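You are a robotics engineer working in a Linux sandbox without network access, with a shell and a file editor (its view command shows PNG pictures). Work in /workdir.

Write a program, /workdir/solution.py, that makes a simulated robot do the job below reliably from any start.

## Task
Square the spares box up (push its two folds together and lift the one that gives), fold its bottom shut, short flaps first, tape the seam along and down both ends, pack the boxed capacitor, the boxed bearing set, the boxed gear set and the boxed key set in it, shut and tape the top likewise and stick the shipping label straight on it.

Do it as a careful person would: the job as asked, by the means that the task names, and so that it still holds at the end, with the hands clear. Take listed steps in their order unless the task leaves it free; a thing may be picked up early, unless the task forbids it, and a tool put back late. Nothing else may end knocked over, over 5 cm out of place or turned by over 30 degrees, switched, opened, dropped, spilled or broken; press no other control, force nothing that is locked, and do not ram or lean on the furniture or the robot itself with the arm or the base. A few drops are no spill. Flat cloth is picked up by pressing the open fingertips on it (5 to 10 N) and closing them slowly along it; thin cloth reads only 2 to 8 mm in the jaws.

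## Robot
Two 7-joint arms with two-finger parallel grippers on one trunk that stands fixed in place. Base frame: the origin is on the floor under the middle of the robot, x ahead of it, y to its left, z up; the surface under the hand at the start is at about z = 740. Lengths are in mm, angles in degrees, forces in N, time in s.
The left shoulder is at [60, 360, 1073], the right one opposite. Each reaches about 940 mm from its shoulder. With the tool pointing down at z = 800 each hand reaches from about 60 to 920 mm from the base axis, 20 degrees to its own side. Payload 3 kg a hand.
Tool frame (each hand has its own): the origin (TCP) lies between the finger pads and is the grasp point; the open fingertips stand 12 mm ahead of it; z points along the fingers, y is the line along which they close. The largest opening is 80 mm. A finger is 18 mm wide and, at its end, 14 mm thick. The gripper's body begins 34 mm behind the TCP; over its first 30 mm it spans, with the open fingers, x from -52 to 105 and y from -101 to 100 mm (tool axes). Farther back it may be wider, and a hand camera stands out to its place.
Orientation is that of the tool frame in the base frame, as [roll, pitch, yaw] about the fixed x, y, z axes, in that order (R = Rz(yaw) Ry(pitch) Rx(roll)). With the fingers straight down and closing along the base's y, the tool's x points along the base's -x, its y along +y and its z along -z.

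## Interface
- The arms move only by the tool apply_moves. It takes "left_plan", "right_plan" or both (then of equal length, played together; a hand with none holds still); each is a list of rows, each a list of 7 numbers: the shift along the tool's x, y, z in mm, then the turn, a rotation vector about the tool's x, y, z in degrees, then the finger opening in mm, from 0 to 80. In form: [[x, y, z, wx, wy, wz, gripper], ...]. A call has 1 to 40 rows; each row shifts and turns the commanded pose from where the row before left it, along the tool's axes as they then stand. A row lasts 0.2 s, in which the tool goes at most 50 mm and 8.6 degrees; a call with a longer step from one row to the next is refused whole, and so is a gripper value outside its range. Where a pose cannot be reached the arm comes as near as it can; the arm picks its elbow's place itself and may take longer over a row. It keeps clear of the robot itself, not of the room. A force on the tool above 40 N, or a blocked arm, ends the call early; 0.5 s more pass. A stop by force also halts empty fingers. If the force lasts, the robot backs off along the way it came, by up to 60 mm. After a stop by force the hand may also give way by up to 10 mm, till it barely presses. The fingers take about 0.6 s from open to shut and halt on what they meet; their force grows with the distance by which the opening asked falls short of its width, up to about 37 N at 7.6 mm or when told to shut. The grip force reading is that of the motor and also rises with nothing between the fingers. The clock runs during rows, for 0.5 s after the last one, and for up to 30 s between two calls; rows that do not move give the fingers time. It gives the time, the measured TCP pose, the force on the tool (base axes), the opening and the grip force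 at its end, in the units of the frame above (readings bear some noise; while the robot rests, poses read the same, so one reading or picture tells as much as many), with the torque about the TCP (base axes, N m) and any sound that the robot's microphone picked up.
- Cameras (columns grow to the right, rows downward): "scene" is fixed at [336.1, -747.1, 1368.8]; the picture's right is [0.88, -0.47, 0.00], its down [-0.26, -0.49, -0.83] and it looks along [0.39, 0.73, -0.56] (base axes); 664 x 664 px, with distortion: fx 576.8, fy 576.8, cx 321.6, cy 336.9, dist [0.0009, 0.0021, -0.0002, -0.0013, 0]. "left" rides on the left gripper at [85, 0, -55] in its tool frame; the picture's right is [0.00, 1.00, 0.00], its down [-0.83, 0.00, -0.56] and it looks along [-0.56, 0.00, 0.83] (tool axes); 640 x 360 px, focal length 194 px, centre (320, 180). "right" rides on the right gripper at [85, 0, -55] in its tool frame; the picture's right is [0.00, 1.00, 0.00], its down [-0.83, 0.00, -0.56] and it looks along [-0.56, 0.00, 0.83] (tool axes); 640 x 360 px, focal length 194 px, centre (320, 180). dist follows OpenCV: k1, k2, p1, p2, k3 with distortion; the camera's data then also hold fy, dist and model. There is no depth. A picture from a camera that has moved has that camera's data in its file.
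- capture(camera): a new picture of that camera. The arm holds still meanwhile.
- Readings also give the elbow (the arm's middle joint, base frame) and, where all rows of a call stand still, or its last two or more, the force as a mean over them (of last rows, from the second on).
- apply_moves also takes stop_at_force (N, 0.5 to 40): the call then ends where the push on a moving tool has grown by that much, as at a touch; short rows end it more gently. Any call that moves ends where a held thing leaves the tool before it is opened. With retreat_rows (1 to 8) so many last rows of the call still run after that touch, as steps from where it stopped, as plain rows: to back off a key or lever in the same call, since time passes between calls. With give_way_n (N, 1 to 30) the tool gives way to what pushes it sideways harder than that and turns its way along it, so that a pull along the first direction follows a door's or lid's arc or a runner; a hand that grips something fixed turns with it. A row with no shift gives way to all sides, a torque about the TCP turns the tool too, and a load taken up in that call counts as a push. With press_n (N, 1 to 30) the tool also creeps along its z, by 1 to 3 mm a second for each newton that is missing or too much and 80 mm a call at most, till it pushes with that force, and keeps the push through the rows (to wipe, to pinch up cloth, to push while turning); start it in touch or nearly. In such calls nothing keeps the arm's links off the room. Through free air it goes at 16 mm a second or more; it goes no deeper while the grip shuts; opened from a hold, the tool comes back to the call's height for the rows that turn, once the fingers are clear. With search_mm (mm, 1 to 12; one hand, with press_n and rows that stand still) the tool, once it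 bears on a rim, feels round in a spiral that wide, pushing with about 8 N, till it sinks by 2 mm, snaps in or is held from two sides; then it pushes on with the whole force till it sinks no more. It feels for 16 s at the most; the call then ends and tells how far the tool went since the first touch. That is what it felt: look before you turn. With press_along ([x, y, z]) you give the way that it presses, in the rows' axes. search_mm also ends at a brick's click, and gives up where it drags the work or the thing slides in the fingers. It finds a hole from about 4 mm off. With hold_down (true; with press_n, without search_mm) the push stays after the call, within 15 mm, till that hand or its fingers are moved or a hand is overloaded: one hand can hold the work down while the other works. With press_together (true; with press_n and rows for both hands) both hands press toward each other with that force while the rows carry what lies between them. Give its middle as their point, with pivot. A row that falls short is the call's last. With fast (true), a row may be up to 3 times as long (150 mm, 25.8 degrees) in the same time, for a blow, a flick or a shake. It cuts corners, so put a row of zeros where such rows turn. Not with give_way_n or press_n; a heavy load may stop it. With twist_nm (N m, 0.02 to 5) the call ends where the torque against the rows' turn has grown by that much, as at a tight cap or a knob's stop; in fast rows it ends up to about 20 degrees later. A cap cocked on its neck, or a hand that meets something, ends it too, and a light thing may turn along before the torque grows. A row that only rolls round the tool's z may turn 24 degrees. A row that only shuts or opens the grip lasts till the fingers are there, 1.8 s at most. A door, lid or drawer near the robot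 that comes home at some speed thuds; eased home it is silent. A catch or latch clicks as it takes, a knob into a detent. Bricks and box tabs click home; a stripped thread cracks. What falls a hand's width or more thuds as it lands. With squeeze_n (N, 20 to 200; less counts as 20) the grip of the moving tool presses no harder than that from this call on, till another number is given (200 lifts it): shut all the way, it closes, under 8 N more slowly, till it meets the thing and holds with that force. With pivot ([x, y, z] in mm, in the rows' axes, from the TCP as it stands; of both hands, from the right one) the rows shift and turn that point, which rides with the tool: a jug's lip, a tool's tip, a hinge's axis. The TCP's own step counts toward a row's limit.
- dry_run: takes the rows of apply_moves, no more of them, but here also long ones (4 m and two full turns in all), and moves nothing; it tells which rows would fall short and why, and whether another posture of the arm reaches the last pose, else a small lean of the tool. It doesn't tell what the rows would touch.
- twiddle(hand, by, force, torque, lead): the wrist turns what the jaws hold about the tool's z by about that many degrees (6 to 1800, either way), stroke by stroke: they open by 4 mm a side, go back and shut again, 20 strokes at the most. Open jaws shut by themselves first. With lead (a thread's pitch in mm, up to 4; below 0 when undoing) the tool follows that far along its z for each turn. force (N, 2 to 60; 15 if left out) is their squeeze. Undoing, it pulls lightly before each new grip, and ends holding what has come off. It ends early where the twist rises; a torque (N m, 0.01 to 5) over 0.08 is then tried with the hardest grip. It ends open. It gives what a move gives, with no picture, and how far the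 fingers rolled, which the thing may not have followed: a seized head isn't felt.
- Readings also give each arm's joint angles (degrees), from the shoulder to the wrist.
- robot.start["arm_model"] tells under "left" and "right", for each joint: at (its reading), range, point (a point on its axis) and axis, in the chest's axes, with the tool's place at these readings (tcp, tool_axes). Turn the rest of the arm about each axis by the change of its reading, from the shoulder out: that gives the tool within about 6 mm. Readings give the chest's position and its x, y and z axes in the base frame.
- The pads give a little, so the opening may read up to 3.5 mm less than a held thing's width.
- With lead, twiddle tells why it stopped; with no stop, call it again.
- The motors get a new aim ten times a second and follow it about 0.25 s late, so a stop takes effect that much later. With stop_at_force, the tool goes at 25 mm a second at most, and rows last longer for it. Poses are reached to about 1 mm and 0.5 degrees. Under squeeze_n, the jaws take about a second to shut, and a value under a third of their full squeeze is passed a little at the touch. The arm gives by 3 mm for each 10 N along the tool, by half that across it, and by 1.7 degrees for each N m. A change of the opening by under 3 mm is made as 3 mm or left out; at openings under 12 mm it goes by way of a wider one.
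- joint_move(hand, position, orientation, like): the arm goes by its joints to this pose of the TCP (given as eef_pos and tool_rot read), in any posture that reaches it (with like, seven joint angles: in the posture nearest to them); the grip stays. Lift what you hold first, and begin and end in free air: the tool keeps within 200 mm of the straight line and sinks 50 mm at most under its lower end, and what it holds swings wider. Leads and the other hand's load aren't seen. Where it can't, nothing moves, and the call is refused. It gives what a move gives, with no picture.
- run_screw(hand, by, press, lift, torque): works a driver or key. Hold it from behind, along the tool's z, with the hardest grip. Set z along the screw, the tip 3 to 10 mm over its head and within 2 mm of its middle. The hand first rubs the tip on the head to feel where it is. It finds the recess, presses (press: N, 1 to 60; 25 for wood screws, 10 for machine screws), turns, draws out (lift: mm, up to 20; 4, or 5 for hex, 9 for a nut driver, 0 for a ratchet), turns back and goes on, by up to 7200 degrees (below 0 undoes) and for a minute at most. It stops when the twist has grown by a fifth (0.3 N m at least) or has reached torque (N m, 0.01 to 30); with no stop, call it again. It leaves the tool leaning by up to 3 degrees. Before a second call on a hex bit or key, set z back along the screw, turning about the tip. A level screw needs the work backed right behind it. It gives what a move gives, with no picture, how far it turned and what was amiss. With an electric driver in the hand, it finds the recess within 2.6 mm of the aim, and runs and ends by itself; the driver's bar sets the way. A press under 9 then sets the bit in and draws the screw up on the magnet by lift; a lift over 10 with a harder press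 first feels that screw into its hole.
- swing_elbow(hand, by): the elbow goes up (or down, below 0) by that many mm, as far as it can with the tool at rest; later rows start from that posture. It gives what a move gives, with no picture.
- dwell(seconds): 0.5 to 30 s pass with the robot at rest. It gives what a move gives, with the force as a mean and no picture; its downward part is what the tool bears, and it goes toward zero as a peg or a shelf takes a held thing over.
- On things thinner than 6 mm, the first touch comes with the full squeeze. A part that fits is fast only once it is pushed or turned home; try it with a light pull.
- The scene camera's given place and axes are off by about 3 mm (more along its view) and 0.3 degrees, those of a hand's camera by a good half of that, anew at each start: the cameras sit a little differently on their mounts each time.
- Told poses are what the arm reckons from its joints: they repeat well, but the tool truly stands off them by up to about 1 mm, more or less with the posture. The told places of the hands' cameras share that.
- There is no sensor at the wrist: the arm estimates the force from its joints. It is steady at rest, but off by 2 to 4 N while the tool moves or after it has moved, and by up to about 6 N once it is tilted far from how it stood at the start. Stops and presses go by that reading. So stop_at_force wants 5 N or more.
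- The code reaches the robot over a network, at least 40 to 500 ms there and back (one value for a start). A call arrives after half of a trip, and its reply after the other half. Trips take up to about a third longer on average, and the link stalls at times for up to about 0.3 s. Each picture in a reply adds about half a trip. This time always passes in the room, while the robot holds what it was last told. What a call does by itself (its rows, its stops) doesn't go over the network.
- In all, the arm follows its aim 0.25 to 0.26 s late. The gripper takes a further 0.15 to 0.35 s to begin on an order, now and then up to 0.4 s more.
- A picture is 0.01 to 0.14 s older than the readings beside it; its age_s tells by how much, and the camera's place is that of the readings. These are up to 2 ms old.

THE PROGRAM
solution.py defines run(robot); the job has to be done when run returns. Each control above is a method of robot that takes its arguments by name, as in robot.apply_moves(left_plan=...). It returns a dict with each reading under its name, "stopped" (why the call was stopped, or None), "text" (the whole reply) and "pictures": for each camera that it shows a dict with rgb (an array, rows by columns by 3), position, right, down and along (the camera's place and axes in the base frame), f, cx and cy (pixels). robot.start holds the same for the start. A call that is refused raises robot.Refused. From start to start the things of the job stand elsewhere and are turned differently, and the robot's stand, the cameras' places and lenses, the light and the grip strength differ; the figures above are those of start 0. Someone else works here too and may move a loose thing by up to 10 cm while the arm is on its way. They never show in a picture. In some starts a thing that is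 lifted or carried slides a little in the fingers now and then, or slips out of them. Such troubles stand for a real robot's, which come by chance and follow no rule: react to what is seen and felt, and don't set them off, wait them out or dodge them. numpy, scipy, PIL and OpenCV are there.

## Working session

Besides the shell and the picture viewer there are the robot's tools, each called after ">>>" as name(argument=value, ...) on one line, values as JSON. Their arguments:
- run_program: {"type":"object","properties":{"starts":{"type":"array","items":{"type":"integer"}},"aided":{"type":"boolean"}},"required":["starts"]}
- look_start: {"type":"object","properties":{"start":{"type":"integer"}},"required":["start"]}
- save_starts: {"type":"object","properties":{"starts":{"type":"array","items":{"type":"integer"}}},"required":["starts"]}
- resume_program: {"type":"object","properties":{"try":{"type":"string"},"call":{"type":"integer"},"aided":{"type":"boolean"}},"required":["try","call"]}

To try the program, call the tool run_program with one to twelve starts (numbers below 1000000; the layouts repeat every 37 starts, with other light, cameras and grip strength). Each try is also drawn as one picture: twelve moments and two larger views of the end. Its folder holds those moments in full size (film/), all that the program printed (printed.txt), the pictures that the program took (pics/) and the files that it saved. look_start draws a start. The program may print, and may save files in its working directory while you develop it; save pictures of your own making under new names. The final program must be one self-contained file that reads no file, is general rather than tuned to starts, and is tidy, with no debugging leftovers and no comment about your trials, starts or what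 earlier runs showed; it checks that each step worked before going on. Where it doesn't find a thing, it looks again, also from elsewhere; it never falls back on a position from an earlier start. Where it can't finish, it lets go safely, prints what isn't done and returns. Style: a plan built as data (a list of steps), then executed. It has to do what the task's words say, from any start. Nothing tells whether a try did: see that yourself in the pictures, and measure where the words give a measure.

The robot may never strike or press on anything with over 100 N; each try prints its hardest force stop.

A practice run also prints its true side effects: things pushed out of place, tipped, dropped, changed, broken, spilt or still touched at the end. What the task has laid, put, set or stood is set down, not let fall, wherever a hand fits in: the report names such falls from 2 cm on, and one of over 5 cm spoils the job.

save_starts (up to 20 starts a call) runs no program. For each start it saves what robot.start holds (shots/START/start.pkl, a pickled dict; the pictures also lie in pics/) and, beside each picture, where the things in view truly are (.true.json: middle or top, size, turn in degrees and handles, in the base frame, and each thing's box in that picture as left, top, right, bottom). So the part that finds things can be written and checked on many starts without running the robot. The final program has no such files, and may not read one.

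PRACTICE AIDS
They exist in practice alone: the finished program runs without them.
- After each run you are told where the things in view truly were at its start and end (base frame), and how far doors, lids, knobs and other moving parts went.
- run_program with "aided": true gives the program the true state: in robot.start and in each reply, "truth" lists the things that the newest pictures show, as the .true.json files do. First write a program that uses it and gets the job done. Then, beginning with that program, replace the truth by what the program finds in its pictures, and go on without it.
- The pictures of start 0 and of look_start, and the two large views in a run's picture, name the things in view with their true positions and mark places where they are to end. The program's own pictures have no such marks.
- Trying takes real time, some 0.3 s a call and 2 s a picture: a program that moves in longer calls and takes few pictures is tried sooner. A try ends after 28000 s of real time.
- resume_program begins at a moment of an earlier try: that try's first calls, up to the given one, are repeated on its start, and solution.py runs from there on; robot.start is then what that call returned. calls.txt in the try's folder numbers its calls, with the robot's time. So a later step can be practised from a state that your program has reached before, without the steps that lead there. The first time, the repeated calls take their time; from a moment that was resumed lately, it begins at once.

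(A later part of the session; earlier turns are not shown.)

```bash
cd /workdir && wc -l src/*.py && cat src/10_head.py src/20_shapes.py src/40_arms.py
```

```text
  180 src/10_head.py
   78 src/20_shapes.py
  216 src/30_vision.py
  177 src/40_arms.py
  235 src/50_scene.py
  213 src/60_box.py
  212 src/70_flaps.py
   74 src/80_pack.py
   72 src/85_label.py
   80 src/90_plan.py
 1537 total
"""Set up a folding box, pack four boxed parts in it, tape it shut and label it.

The job is the list PLAN at the end of this file. Every step looks before it acts, checks its
result and is tried again if the check fails. Lengths are in mm, angles in degrees.
"""
from dataclasses import astuple, dataclass, replace
from functools import partial
from itertools import product

import cv2
import numpy as np
from scipy.ndimage import map_coordinates
from scipy.optimize import least_squares
from scipy.spatial.transform import Rotation

X, Y, Z = np.eye(3)
HANDS = ("left", "right")
SIDE = {"left": 1, "right": -1}
TABLE = 740.0
TIP = 12.0                      # the fingertips stand this far ahead of the TCP
CLEAR = 320.0                   # at this height above the table a hand passes over everything
SHOULDER = {hand: np.array([60.0, 360.0 * SIDE[hand]]) for hand in HANDS}
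PARK = {hand: np.array([440.0, 330.0 * SIDE[hand], 1100.0]) for hand in HANDS}

# The box: half sizes to the inner faces, and heights above the middle of its walls.
HALF_LONG, HALF_WIDE, CARD = 110.0, 75.0, 3.5
LONG_HINGE, SHORT_HINGE, FLAP = 50.5, 47.0, 77.0
LID = 52.5                      # outer face of shut flaps
REACH_OF_FLAPS = LONG_HINGE + FLAP
HALF_FLAT = HALF_LONG + HALF_WIDE

# The tape gun, lying on its side: along it from its middle, and to its left.
GUN_GRIP, GUN_ROLLER, GUN_HUB = (-36.0, -18.0), (142.0, -52.0), (36.0, 9.0)
GUN_HANDLE_WIDTH, GUN_GRIP_HEIGHT, ROLLER = 22.0, 28.0, 12.5

LABEL_LONG, LABEL_WIDE, LABEL_HEIGHT = 114.0, 76.0, 75.0
LABEL_ACROSS = -32.0            # the label goes on the front flap, as the leaflet shows
BOARD_SIZE = (200.0, 220.0, 12.0)
PACKING_YAW = -30.0

# Colours as log(red / green) and log(blue / green), with the grey of the hand at zero.
COLOUR = {
    "grey": (0.0, 0.0), "table": (-0.13, -0.02), "card": (0.17, -0.27), "tape": (0.42, -0.78),
    "red": (0.9, -0.1), "blue": (-0.42, 0.45), "green": (-0.54, -0.42), "orange": (0.62, -0.74),
    "slate": (-0.08, 0.14),
}


@dataclass(frozen=True)
class Part:
    """A boxed part, and the quarter of the box's floor that it goes to."""
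    name: str
    colour: str
    size: tuple
    along: int
    across: int


PARTS = (
    Part("capacitor", "blue", (62, 42, 30), 1, 1),
    Part("bearing set", "green", (52, 40, 28), 1, -1),
    Part("gear set", "orange", (66, 48, 34), -1, 1),
    Part("key set", "red", (58, 36, 26), -1, -1),
)


class Trouble(Exception):
    """A step did not go as it should."""


class Refusal(Trouble):
    """The robot would not make a move."""


# ---------------------------------------------------------------------------- geometry

def sin(degrees):
    return np.sin(np.radians(degrees))


def cos(degrees):
    return np.cos(np.radians(degrees))


def unit(vector):
    return vector / np.linalg.norm(vector, axis=-1, keepdims=True)


def wrap(degrees, period=360.0):
    return (degrees + period / 2) % period - period / 2


def ramp(value, low, high):
    return np.clip((value - low) / (high - low), 0.0, 1.0)


def turn(axis, degrees):
    return Rotation.from_rotvec(unit(axis) * degrees, degrees=True).as_matrix()


def steps(start, end, size):
    """Even values from start to end, at most size apart."""
    return np.linspace(start, end, int(abs(end - start) / size) + 2)


def tool(fingers, camera):
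    """Tool axes with the fingers along one direction and the camera toward the other."""
    z = unit(fingers)
    x = unit(camera - z * (camera @ z))
    return np.column_stack([x, np.cross(z, x), z])


def leaning(toward, degrees):
    """Direction of the fingers of an upright hand whose wrist leans toward one side."""
    return -Z * cos(degrees) - toward * sin(degrees)


def tips_at(point, fingers, camera, opening=None):
    """The waypoint that puts the fingertips at a point."""
    axes = tool(fingers, camera)
    return point - TIP * axes[:, 2], axes, opening


def shifted(waypoint, by=0.0, opening=None):
    return waypoint[0] + by, waypoint[1], opening


def raised(waypoint, height=CLEAR):
    """A waypoint, lifted to a height above the table if it is lower."""
    return shifted(waypoint, Z * max(0.0, TABLE + height - waypoint[0][2]), waypoint[2])


def parked(hand):
    return PARK[hand], tool(-Z, SIDE[hand] * Y), None


@dataclass(frozen=True)
class Frame:
    """A place on the table with a heading; u points along it and v to its left."""
    x: float
    y: float
    yaw: float

    @property
    def u(self):
        return np.array([cos(self.yaw), sin(self.yaw), 0.0])

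    @property
    def v(self):
        return np.cross(Z, self.u)

    def at(self, along=0.0, across=0.0, up=0.0):
        return np.array([self.x, self.y, TABLE + up]) + self.u * along + self.v * across

    def place(self, points):
        return self.at() + np.asarray(points, float) @ np.array([self.u, self.v, Z])

    def local(self, points):
        return (points - self.at()) @ np.array([self.u, self.v, Z]).T

    def moved(self, along=0.0, across=0.0, by=0.0):
        x, y, _ = self.at(along, across)
        return Frame(x, y, self.yaw + by)

    def facing(self, yaw, period=180.0):
        """The same place, with the equivalent heading that is nearest to yaw."""
        return replace(self, yaw=yaw + wrap(self.yaw - yaw, period))

    def toward(self, other, share):
        a, b = np.array([self.x, self.y, self.yaw]), np.array([other.x, other.y, other.yaw])
        return Frame(*(a + (b - a) * share))

    def holds(self, points, length, width):
        """Whether points lie over an oblong about this place."""
        return bool(np.all(np.abs(self.local(points)[..., :2]) < (length / 2, width / 2)))

    def distance(self, other):
        return np.hypot(self.x - other.x, self.y - other.y)


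# ---------------------------------------------------------------------------- shapes
# A shape is a list of convex polygons in a Frame's axes, with heights above the table.

def rectangle(length, width, height, along=0.0, across=0.0):
    corners = np.array([(-1, -1), (1, -1), (1, 1), (-1, 1)]) * (length / 2, width / 2)
    return np.column_stack([corners + (along, across), np.full(4, height)])


def border(length, width, along=0.0, across=0.0):
    """Points all round an oblong on the table."""
    corners = rectangle(length, width, 0, along, across)
    return np.linspace(corners, np.roll(corners, 1, axis=0), 12).reshape(-1, 3)


def disc(centre, radius, height):
    angles = np.arange(0, 360, 20)
    return np.column_stack([centre[0] + radius * cos(angles), centre[1] + radius * sin(angles),
                            np.full(len(angles), height)])


def cuboid(length, width, low, high, along=0.0, across=0.0):
    foot, top = (rectangle(length, width, z, along, across) for z in (low, high))
    return [foot, top] + [np.array([foot[i - 1], foot[i], top[i], top[i - 1]]) for i in range(4)]


@dataclass(frozen=True)
class Form:
    """The angle between the box's walls, and how far its upper flaps are folded in.

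    right is the long flap at -v, and left that at +v.
    """
    corner: float = 90.0
    short: float = 0.0
    right: float = 0.0
    left: float = 0.0


def tube(form, lower):
    """The box about its own middle, with z along its folds and its lower flaps at an angle."""
    long = X * (2 * HALF_LONG + CARD)
    short = (X * cos(form.corner) + Y * sin(form.corner)) * (2 * HALF_WIDE + CARD)
    folds = [(a * long + b * short) / 2 for a, b in ((-1, -1), (1, -1), (1, 1), (-1, 1))]
    shape = []
    for i, upper in enumerate((form.short, form.right, form.short, form.left)):
        along = unit(folds[i] - folds[i - 1])
        inward, hinge = np.cross(Z, along), LONG_HINGE if i % 2 else SHORT_HINGE
        a, b = (fold - inward * CARD / 2 for fold in (folds[i - 1] - along, folds[i] + along))
        shape.append(np.array([a - Z * hinge, b - Z * hinge, b + Z * hinge, a + Z * hinge]))
        a, b = a + along * CARD, b - along * CARD
        for end, angle in ((Z, upper), (-Z, lower)):
            flap = (end * cos(angle) + inward * sin(angle)) * (FLAP - 1)
            shape.append(np.array([a, b, b + flap, a + flap]) + end * hinge)
    return shape


@dataclass(frozen=True)
class Stance:
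    """How the opened box rests: its roll about u, and the angle of the flaps that are not watched."""
    roll: float
    lower: float

    def mid(self, form):
        """Height of the middle of its walls."""
        if self.roll:
            return (HALF_WIDE + CARD / 2) * sin(form.corner) + CARD / 2
        return LID if self.lower else REACH_OF_FLAPS - 1.5

    def shape(self, form):
        return [polygon @ turn(X, self.roll).T + Z * self.mid(form) for polygon in tube(form, self.lower)]


LYING, BOTTOM_UP, UPRIGHT = Stance(90, 0), Stance(0, 0), Stance(0, 90)
FLAT_BOX = cuboid(370, 2 * REACH_OF_FLAPS, 1, 9)
BOARD = cuboid(*BOARD_SIZE[:2], 0, BOARD_SIZE[2])
LABEL = [rectangle(LABEL_LONG, LABEL_WIDE, LABEL_HEIGHT)]
GUN_RED = cuboid(129, 20, 16, 44, -88, -17.5) + [disc(GUN_HUB, 36.3, 54.5)]


# ---------------------------------------------------------------------------- moving
# A waypoint is (TCP position, tool axes, finger opening or None to keep it).

def angle_between(axes, other):
    return np.degrees(Rotation.from_matrix(axes.T @ other).magnitude())


class ArmModel:
    """Kinematics of one arm, to choose postures that leave room in every joint."""

    EASY, LEEWAY = np.array([10, 10, 5, 120, 0, 65, -45]), np.array([80, 60, 60, 80, 120, 100, 200])

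    def __init__(self, start, hand):
        model, chest = start["arm_model"][hand], np.array(start["chest position"])
        self.zero, (self.low, self.high) = np.array(model["at"]), np.array(model["range"]).T
        self.points, self.axes = model["point"] + chest, unit(np.array(model["axis"]))
        self.tcp, self.tool = model["tcp"] + chest, np.array(model["tool_axes"]).T

    def forward(self, joints):
        """Tool position and axes, and their Jacobian."""
        turns = Rotation.from_rotvec(self.axes * (joints - self.zero)[:, None], degrees=True).as_matrix()
        rotation, shift, points, axes = np.eye(3), np.zeros(3), [], []
        for point, axis, own in zip(self.points, self.axes, turns):
            points.append(rotation @ point + shift)
            axes.append(rotation @ axis)
            shift, rotation = shift + rotation @ (point - own @ point), rotation @ own
        tcp = rotation @ self.tcp + shift
        return tcp, rotation @ self.tool, np.hstack([np.cross(axes, tcp - points) / 300, axes]).T

    def solve(self, waypoint, joints):
        """Joint angles for a waypoint near the given ones, and by how much they miss it."""
        for count in range(40):
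            tcp, axes, jacobian = self.forward(joints)
            miss = np.r_[(waypoint[0] - tcp) / 300, Rotation.from_matrix(waypoint[1] @ axes.T).as_rotvec()]
            inverse = jacobian.T @ np.linalg.inv(jacobian @ jacobian.T + 1e-4 * np.eye(6))
            relief = -0.3 * ((2 * joints - self.low - self.high) / (self.high - self.low)) ** 7 * (count < 32)
            change = inverse @ miss + relief - inverse @ jacobian @ relief
            size = np.abs(change).max()
            joints = np.clip(joints + np.degrees(change) * min(1, 0.3 / (size + 1e-9)), self.low, self.high)
            if size < 2e-4:
                break
        return joints, 300 * np.linalg.norm(miss)

    def posture(self, waypoint):
        """The easiest joint angles for a waypoint, and how awkward they are."""
        found = []
        for roll in (20, -70, -160, 100):
            joints, miss = self.solve(waypoint, np.r_[self.EASY[:6], roll].astype(float))
            room = np.minimum(joints - self.low, self.high - joints).min()
            found.append((joints, 10 * miss + np.sum(((joints - self.EASY) / self.LEEWAY) ** 2) + max(0, 15 - room)))
        return min(found, key=lambda option: option[1])


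class Arms:
    """Both arms: their readings, their cameras and moves through waypoints."""

    def __init__(self, robot):
        self.robot, self.reply = robot, robot.start
        self.models = {hand: ArmModel(robot.start, hand) for hand in HANDS}
        self.grey = {hand: hand_grey(robot.start["pictures"][hand]) for hand in HANDS}
        self.aim = {hand: (*self.pose(hand), 80.0) for hand in HANDS}

    def pose(self, hand):
        axes = Rotation.from_euler("xyz", self.reply[f"{hand}_tool_rot"], degrees=True).as_matrix()
        return np.array(self.reply[f"{hand}_eef_pos"], float), axes

    def force(self, hand):
        return np.array(self.reply[f"{hand}_ft_force"], float)

    def width(self, hand):
        return self.reply[f"{hand}_width"]

    def joints(self, hand):
        return np.array(self.reply[f"{hand}_joint angles"], float)

    def heard(self, sound):
        return sound in str(self.reply.get("heard"))

    def look(self, hand):
        return View(self.robot.capture(camera=hand)["pictures"][hand], self.grey[hand], self.width(hand))

    def wait(self, seconds):
        self.reply = self.robot.dwell(seconds=seconds)

    def rows(self, paths, step, spin):
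        """Rows that take the hands through paths of equal length, and the last waypoints."""
        now, rows = {hand: self.aim[hand] for hand in paths}, {hand: [] for hand in paths}
        for goals in zip(*paths.values()):
            count = max(int(max(np.linalg.norm(goal[0] - now[hand][0]) / step,
                                angle_between(now[hand][1], goal[1]) / spin) - 1e-6) + 1
                        for hand, goal in zip(paths, goals))
            for hand, goal in zip(paths, goals):
                position, axes, opening = now[hand]
                opening = opening if goal[2] is None else float(goal[2])
                twist = Rotation.from_matrix(axes.T @ goal[1]).as_rotvec(degrees=True) / count
                for _ in range(count):
                    rows[hand].append([*(axes.T @ (goal[0] - position) / count).tolist(), *twist.tolist(), opening])
                    axes = axes @ Rotation.from_rotvec(twist, degrees=True).as_matrix()
                now[hand] = (goal[0], goal[1], opening)
        return rows, now

    def move(self, paths, step=45, spin=8, rest=0, **options):
        """Follow paths with at most step mm and spin degrees a row, then rest for some rows.

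        With stop_at_force it tells whether something was touched; any other stop is trouble.
        """
        rows, ends = self.rows(paths, step, spin)
        for hand in rows:
            rows[hand] += [[0.0] * 6 + [ends[hand][2]]] * rest
        for first in range(0, len(rows[hand]), 40):
            plans = {f"{hand}_plan": rows[hand][first:first + 40] for hand in rows}
            try:
                self.reply = self.robot.apply_moves(**plans, **options)
                stop = self.reply["stopped"] or ("out of reach" if "out of reach" in self.reply["text"] else None)
            except self.robot.Refused as refusal:
                stop = f"refused: {refusal}"
            if stop:
                self.aim.update({hand: (*self.pose(hand), ends[hand][2]) for hand in paths})
                if "stop_at_force" in options and "force" in stop:
                    return True
                raise Trouble(f"the {' and the '.join(paths)} hand stopped ({stop})")
        self.aim.update(ends)
        return False

    def go(self, hand, *waypoints, **options):
        return self.move({hand: waypoints}, **options)

    def both(self, path, **options):
        """Move each hand through the waypoints that a function gives for it."""
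        return self.move({hand: path(hand) for hand in HANDS}, **options)

    def grip(self, hands, opening, **options):
        self.move({hand: [shifted(self.aim[hand], opening=opening)] for hand in hands}, rest=2, **options)

    def over(self, hand, waypoint, height=CLEAR):
        """A waypoint, lifted to a height and drawn in toward the shoulder if it would be out of reach there."""
        position, axes, opening = raised(waypoint, height)
        wrist = position - 210 * axes[:, 2] - (*SHOULDER[hand], 1073)
        excess = np.linalg.norm(wrist[:2]) - 85 - np.sqrt(690 ** 2 - wrist[2] ** 2)
        return position - max(0, excess) * unit(wrist * (1, 1, 0)), axes, opening

    def rise(self, hands=HANDS, height=CLEAR):
        low = [hand for hand in hands if self.aim[hand][0][2] < TABLE + height - 1]
        if low:
            self.move({hand: [self.over(hand, self.aim[hand], height)] for hand in low})

    def swing(self, hand, waypoint, like):
        position, axes, _ = waypoint
        try:
            self.reply = self.robot.joint_move(
                hand=hand, position=position.tolist(), like=self.models[hand].solve(waypoint, like)[0].tolist(),
                orientation=Rotation.from_matrix(axes).as_euler("xyz", degrees=True).tolist())
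        except self.robot.Refused as refusal:
            raise Refusal(f"the {hand} arm cannot swing round ({refusal})") from None
        arrived = not self.reply["stopped"]
        self.aim[hand] = (*((position, axes) if arrived else self.pose(hand)), self.aim[hand][2])
        if not arrived:
            raise Trouble(f"the {hand} arm stopped ({self.reply['stopped']})")

    def travel(self, goals):
        """Take hands up, over everything on the table and down to their goals."""
        for hand, goal in goals.items():
            joints, _ = self.models[hand].posture(goal)
            if np.abs(joints - self.joints(hand)).max() > 110 or angle_between(self.aim[hand][1], goal[1]) > 120:
                self.rise(goals)
                try:
                    self.swing(hand, self.over(hand, shifted(goal, SIDE[hand] * 70 * Y - 40 * X)), joints)
                except Refusal:
                    self.move({name: [(PARK[name], *self.aim[name][1:])] for name in goals})
                    self.swing(hand, (PARK[hand], *goal[1:]), joints)
        self.move({hand: [self.over(hand, self.aim[hand]), self.over(hand, goal), goal] for hand, goal in goals.items()})
        self.aim.update({hand: (self.pose(hand)[0], *self.aim[hand][1:]) for hand in goals})

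    def travel_both(self, goal):
        self.travel({hand: goal(hand) for hand in HANDS})
```

```bash
cd /workdir && cat src/50_scene.py src/90_plan.py
```

```text
# ---------------------------------------------------------------------------- the workbench

@dataclass(frozen=True)
class Thing:
    """Something on the table: how it looks, and where and with which hands to search for it."""
    name: str
    shape: list
    looks: object
    hands: tuple
    region: Frame
    reach: tuple
    swing: float
    footprint: tuple
    least: float


FLAT = Thing("flat box", FLAT_BOX, View.card, HANDS, Frame(630, -80, 0), (200, 300), 90, (370, 255), 0.5)
TRAY = Thing("picking board", BOARD, View.card, ("left",), Frame(670, 290, 0), (220, 220), 90, BOARD_SIZE[:2], 0.4)
GUN = Thing("tape gun", GUN_RED, View.red, ("right",), Frame(630, -450, 0), (200, 200), 60, (307, 130), 0.45)
FEEDER = Thing("label", LABEL, View.label, HANDS, Frame(840, -290, 0), (170, 210), 50, (150, 125), 0.6)


@dataclass(frozen=True)
class Carton:
    """How a boxed part lies: its length, width and height so, and the height of what it lies on."""
    size: tuple
    foot: float

    @property
    def shape(self):
        return cuboid(*self.size[:2], self.foot, self.foot + self.size[2])


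@dataclass(frozen=True)
class Load:
    """What a hand carries: how wide it is, and the waypoint at which it can be put back, if any."""
    width: float
    home: tuple = None


class Bench:
    """What is known about the table and the things on it."""

    def __init__(self, robot):
        self.arms = Arms(robot)
        self.edge = None
        self.places = {}
        self.box, self.stance, self.form = None, LYING, Form(0)
        self.views = []
        self.gun_home = None
        self.loads = {}

    @property
    def mid(self):
        return self.stance.mid(self.form)

    def holds(self, hand):
        return hand in self.loads and abs(self.arms.width(hand) + 1 - self.loads[hand].width) < 5

    def take(self, hand, name, grip, load, squeeze):
        """Lower the open hand to a waypoint and shut it on a thing."""
        if self.arms.go(hand, grip, step=5, stop_at_force=9):
            raise Trouble(f"the hand met the {name} instead of taking it")
        self.arms.grip([hand], 0, squeeze_n=squeeze)
        self.loads[hand] = load
        if not self.holds(hand):
            raise Trouble(f"the hand missed the {name}")

    def release(self, hand, gap):
        self.arms.grip([hand], min(80, self.loads[hand].width + gap), squeeze_n=200)
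        del self.loads[hand]

    def put_back(self, hand):
        """Set what a hand carries down where it belongs, and lift the hand clear."""
        arms, home = self.arms, self.loads[hand].home
        arms.go(hand, shifted(home, 150 * Z), spin=6, step=35)
        arms.go(hand, shifted(home, 22 * Z), step=20)
        arms.go(hand, shifted(home, -3 * Z), step=3, stop_at_force=8)
        self.release(hand, 30)
        arms.go(hand, shifted(home, 70 * Z), step=25)

    def views_from(self, x, y, height):
        """Pictures from both hands, with their cameras toward the robot."""
        self.arms.travel_both(lambda hand: (np.array([x, y + SIDE[hand] * 240, TABLE + height]), tool(-Z, -X), 80))
        return {hand: self.arms.look(hand) for hand in HANDS}

    def views_of(self, frame, height, hands=HANDS):
        """Pictures of a place from its left and from its right."""
        self.arms.travel({hand: (frame.at(up=height) + SIDE[hand] * 125 * Y - 25 * X, tool(-Z, SIDE[hand] * Y), 80)
                          for hand in hands})
        self.views = [self.arms.look(hand) for hand in hands]
        return self.views

    def search(self, things):
        """Find things from high up, from one place after the other until all are seen."""
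        for x, y in ((470, -50), (600, -130), (600, 100), (400, 0)):
            views = self.views_from(x, y, 410)
            self.edge = self.edge or np.mean([table_edge(view) for view in views.values()])
            for thing in list(things):
                evidence = [(views[hand], thing.looks(views[hand])) for hand in thing.hands]
                frame, quality = fit(evidence, thing.shape, thing.region, thing.reach, thing.swing, 12)
                if quality > thing.least:
                    self.places[thing.name] = frame
                    things = [other for other in things if other is not thing]
            if not things:
                return
        raise Trouble("not found: " + ", ".join(thing.name for thing in things))

    def see(self, thing, hand, stance):
        """Look closely at a thing; stance gives the waypoint to look from for a place of the thing."""
        for _ in range(4):
            guess = self.places[thing.name]
            self.arms.travel({hand: stance(guess)})
            view = self.arms.look(hand)
            evidence = [(view, thing.looks(view))]
            frame, quality = fit(evidence, thing.shape, guess, (120, 120), 45, 8)
            if quality < thing.least:
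                self.search([thing])
                continue
            self.places[thing.name] = frame = refine(evidence, lambda: thing.shape, frame, spacing=5)[0]
            if frame.distance(guess) < 20 and abs(frame.yaw - guess.yaw) < 12:
                return frame
        raise Trouble(f"the {thing.name} is not to be seen")

    def find_part(self, view, part, least):
        """The carton and its place that fit a view best, or None. It may lie on any face, on or off the board."""
        evidence, (length, width, height) = [(view, view.carton(part.colour))], part.size
        board, best, found = self.places[TRAY.name], least, None
        for blob in blobs(view, view.tinted(part.colour), 35, 50)[:5]:
            if (np.linalg.norm(blob[:2] - SHOULDER["left"]) > 940 or self.box.holds(blob, 2 * HALF_LONG + 40, 2 * HALF_WIDE + 20)
                    or self.places[GUN.name].holds(blob, *GUN.footprint)):
                continue
            foot = BOARD_SIZE[2] * board.holds(blob, BOARD_SIZE[0] + 20, BOARD_SIZE[1] + 20)
            for size, yaw in product((part.size, (length, height, width), (width, height, length)), (0, 90)):
                carton = Carton(size, foot)
                place, contrast = fit(evidence, carton.shape, Frame(*blob[:2], yaw), (40, 40), 45, 7)
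                place, _, quality = refine(evidence, lambda: carton.shape, place, spacing=4)
                score = contrast * quality * (1 if size == part.size else 0.85)
                if score > best:
                    best, found = score, (carton, place)
        return found

    def see_part(self, part, stance):
        """Search for a boxed part, then look at it from the waypoint that stance gives for it."""
        board = self.places[TRAY.name]
        for x, y, height in ((board.x - 60, board.y, 190), (board.x - 90, board.y, 340), (470, 230, 380), (520, -20, 380)):
            goal, guess = self.arms.over("left", (np.array([x, y, 0.0]), tool(-Z, -X), 80), height), None
            for _ in range(4):
                self.arms.travel({"left": goal})
                found = self.find_part(self.arms.look("left"), part, 0.36 if guess else 0.15)
                if not found:
                    break
                if guess and found[1].distance(guess) < 20:
                    return found
                goal, guess = stance(*found), found[1]
        raise Trouble(f"the {part.name} is not to be seen")

    def see_flat_box(self):
        """Look at the flat box; u comes to point from the fold that lies on the table to the other."""
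        for _ in range(3):
            guess = self.places[FLAT.name]
            views = self.views_of(guess, CLEAR)
            evidence = [(view, view.card()) for view in views]
            box, quality = fit(evidence, FLAT_BOX, guess, (130, 130), 90, 14)
            if quality < FLAT.least:
                self.search([FLAT])
                continue
            box = refine(evidence, lambda: FLAT_BOX, box)[0]
            self.places[FLAT.name] = self.box = box.moved(by=180 * (slot_side(views, box) < 0))
            if box.distance(guess) < 50:
                return self.box
        raise Trouble("the flat box is not to be seen")

    def see_box(self, hands=HANDS, **angles):
        """Look at the opened box. The keywords give the angles to try for what has changed in its form."""
        forms = [replace(self.form, **dict(zip(angles, values))) for values in product(*angles.values())]
        for _ in range(3):
            guess = self.box
            evidence = [(view, view.card()) for view in self.views_of(guess, 370, hands)]
            for reach, swing, coarse in ((24, 9, 6), (130, 90, 14)):
                box, form, quality = max((match(evidence, self.stance, form, guess, reach, swing, coarse) for form in forms),
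                                         key=lambda found: found[2])
                if quality > 0.55:
                    break
            else:
                break
            self.box, self.form = box, form
            if box.distance(guess) < 50:
                return form
        raise Trouble("the box is not where, or not as, it should be")

    def watch_box(self, hand):
        """See with one hand whether the box is still where it was, and park that hand."""
        box, form = self.box, self.form
        self.see_box([hand])
        self.form = form
        if self.box.distance(box) < 9 and abs(self.box.yaw - box.yaw) < 4:
            self.box = box
        self.arms.travel({hand: parked(hand)})

    def roomiest(self, size, yaws, near, hands=HANDS, reach=760, keep_free=()):
        """The place for an oblong, turned through some yaws, that is clear of things and in reach of some hands."""
        obstacles = np.vstack([self.places[thing.name].place(border(*thing.footprint))
                               for thing in (TRAY, GUN, FEEDER)] + list(keep_free))[:, :2]
        spots = np.stack(np.meshgrid(near + np.arange(-40, 90, 10), np.arange(-300, 150, 10)), axis=-1).reshape(-1, 2)
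        room = np.full(len(spots), 45.0)
        for yaw in yaws:
            local = (obstacles - spots[:, None]) @ turn(Z, yaw)[:2, :2]
            room = np.minimum(room, (np.abs(local) - np.array(size) / 2).max(axis=2).min(axis=1))
        far = np.max([np.linalg.norm(spots - SHOULDER[hand], axis=1) for hand in hands], axis=0)
        cost = 0.1 * np.abs(spots[:, 0] - near) + 0.05 * far + 0.5 * np.maximum(far - reach, 0) - room
        return Frame(*spots[cost.argmin()], yaws[-1])

    def spot(self, yaw):
        """Where the standing box has room for the work on it, at a yaw."""
        x = max(self.edge + 18 + (HALF_LONG * abs(cos(yaw)) + HALF_WIDE * abs(sin(yaw))), 520 + 30 * abs(cos(yaw)))
        near = max(self.edge + 125, 550)
        if self.stance == UPRIGHT and yaw == 0:
            peeling = self.places[FEEDER.name].place(border(180, 145, -140, 42))
            return Frame(x, self.roomiest((250, 190), [-45, 0], near, keep_free=[peeling]).y, yaw)
        return Frame(x, self.roomiest((290, 370), [0], near).y, yaw)

    def packing_spot(self):
        gripping = self.places[TRAY.name].place(border(BOARD_SIZE[0] + 120, BOARD_SIZE[1] + 120))
        return self.roomiest((227, 170), [PACKING_YAW], max(self.edge + 130, 540), ["left"], 680, [gripping])


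def survey(bench):
    bench.search([FLAT, TRAY, GUN, FEEDER])


def is_surveyed(bench):
    return all(thing.name in bench.places for thing in (FLAT, TRAY, GUN, FEEDER))


# ---------------------------------------------------------------------------- the job

@dataclass(frozen=True)
class Step:
    """Something to do, and the look that tells whether it has been done."""
    name: str
    action: object
    check: object
    arguments: tuple = ()
    tries: int = 3


def shutting(end):
    return [
        Step(f"fold the short {end} flaps", fold_short_flaps, are_short_flaps_in),
        Step("turn the box lengthwise", turn_box, is_turned, (0,)),
        Step(f"fold the first long {end} flap", fold_right_flap, is_right_flap_in),
        Step(f"fold the second long {end} flap", fold_left_flap, is_left_flap_in),
        Step(f"tape the {end}", tape_seam, is_taped),
        Step("put the tape gun back", return_gun, is_gun_back),
    ]


PLAN = [
    Step("find the things", survey, is_surveyed),
    Step("push the box open", open_box, is_open),
    Step("stand it bottom up", stand_box, is_standing),
    Step("square it", square_box, is_square),
    *shutting("bottom"),
    Step("turn it over", turn_over, is_upright),
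    Step("open it wide", open_wide, is_wide_open),
    *[Step(f"pack the {part.name}", pack, is_packed, (part,), 4) for part in PARTS],
    Step("turn the box crosswise", turn_box, is_turned, (-90,)),
    *shutting("top"),
    Step("peel the label off", take_label, is_label_taken),
    Step("stick the label on", stick_label, is_labelled),
]


def get_clear(bench):
    """Draw the hands back after trouble. What they carry is put back; the label stays in the hand."""
    arms = bench.arms
    bench.loads = {hand: load for hand, load in bench.loads.items() if bench.holds(hand)}
    empty = [hand for hand in HANDS if hand not in bench.loads]
    arms.grip(empty, 66, squeeze_n=200)
    arms.move({hand: [shifted(arms.aim[hand], -30 * arms.aim[hand][1][:, 2])] for hand in empty}, step=15)
    arms.rise()
    for hand, load in list(bench.loads.items()):
        if load.home:
            arms.rise([hand], 400)
            arms.travel({hand: arms.over(hand, load.home, 400)})
            bench.put_back(hand)


def succeeds(name, deed):
    """Whether a deed goes without trouble and does not report failure."""
    try:
        return deed() is not False
    except Trouble as trouble:
        print(f"{name}: {trouble}")
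        return False


def attempt(bench, step):
    for _ in range(step.tries):
        if not succeeds(step.name, lambda: step.action(bench, *step.arguments)):
            if not any(succeeds(step.name, lambda: get_clear(bench)) for _ in range(3)):
                return False
        if succeeds(step.name, lambda: bool(step.check(bench, *step.arguments))):
            return True
    return False


def run(robot):
    bench = Bench(robot)
    for index, step in enumerate(PLAN):
        if not attempt(bench, step):
            print("Not done:", "; ".join(left.name for left in PLAN[index:]))
            return
    print("The box is packed, taped and labelled.")
```

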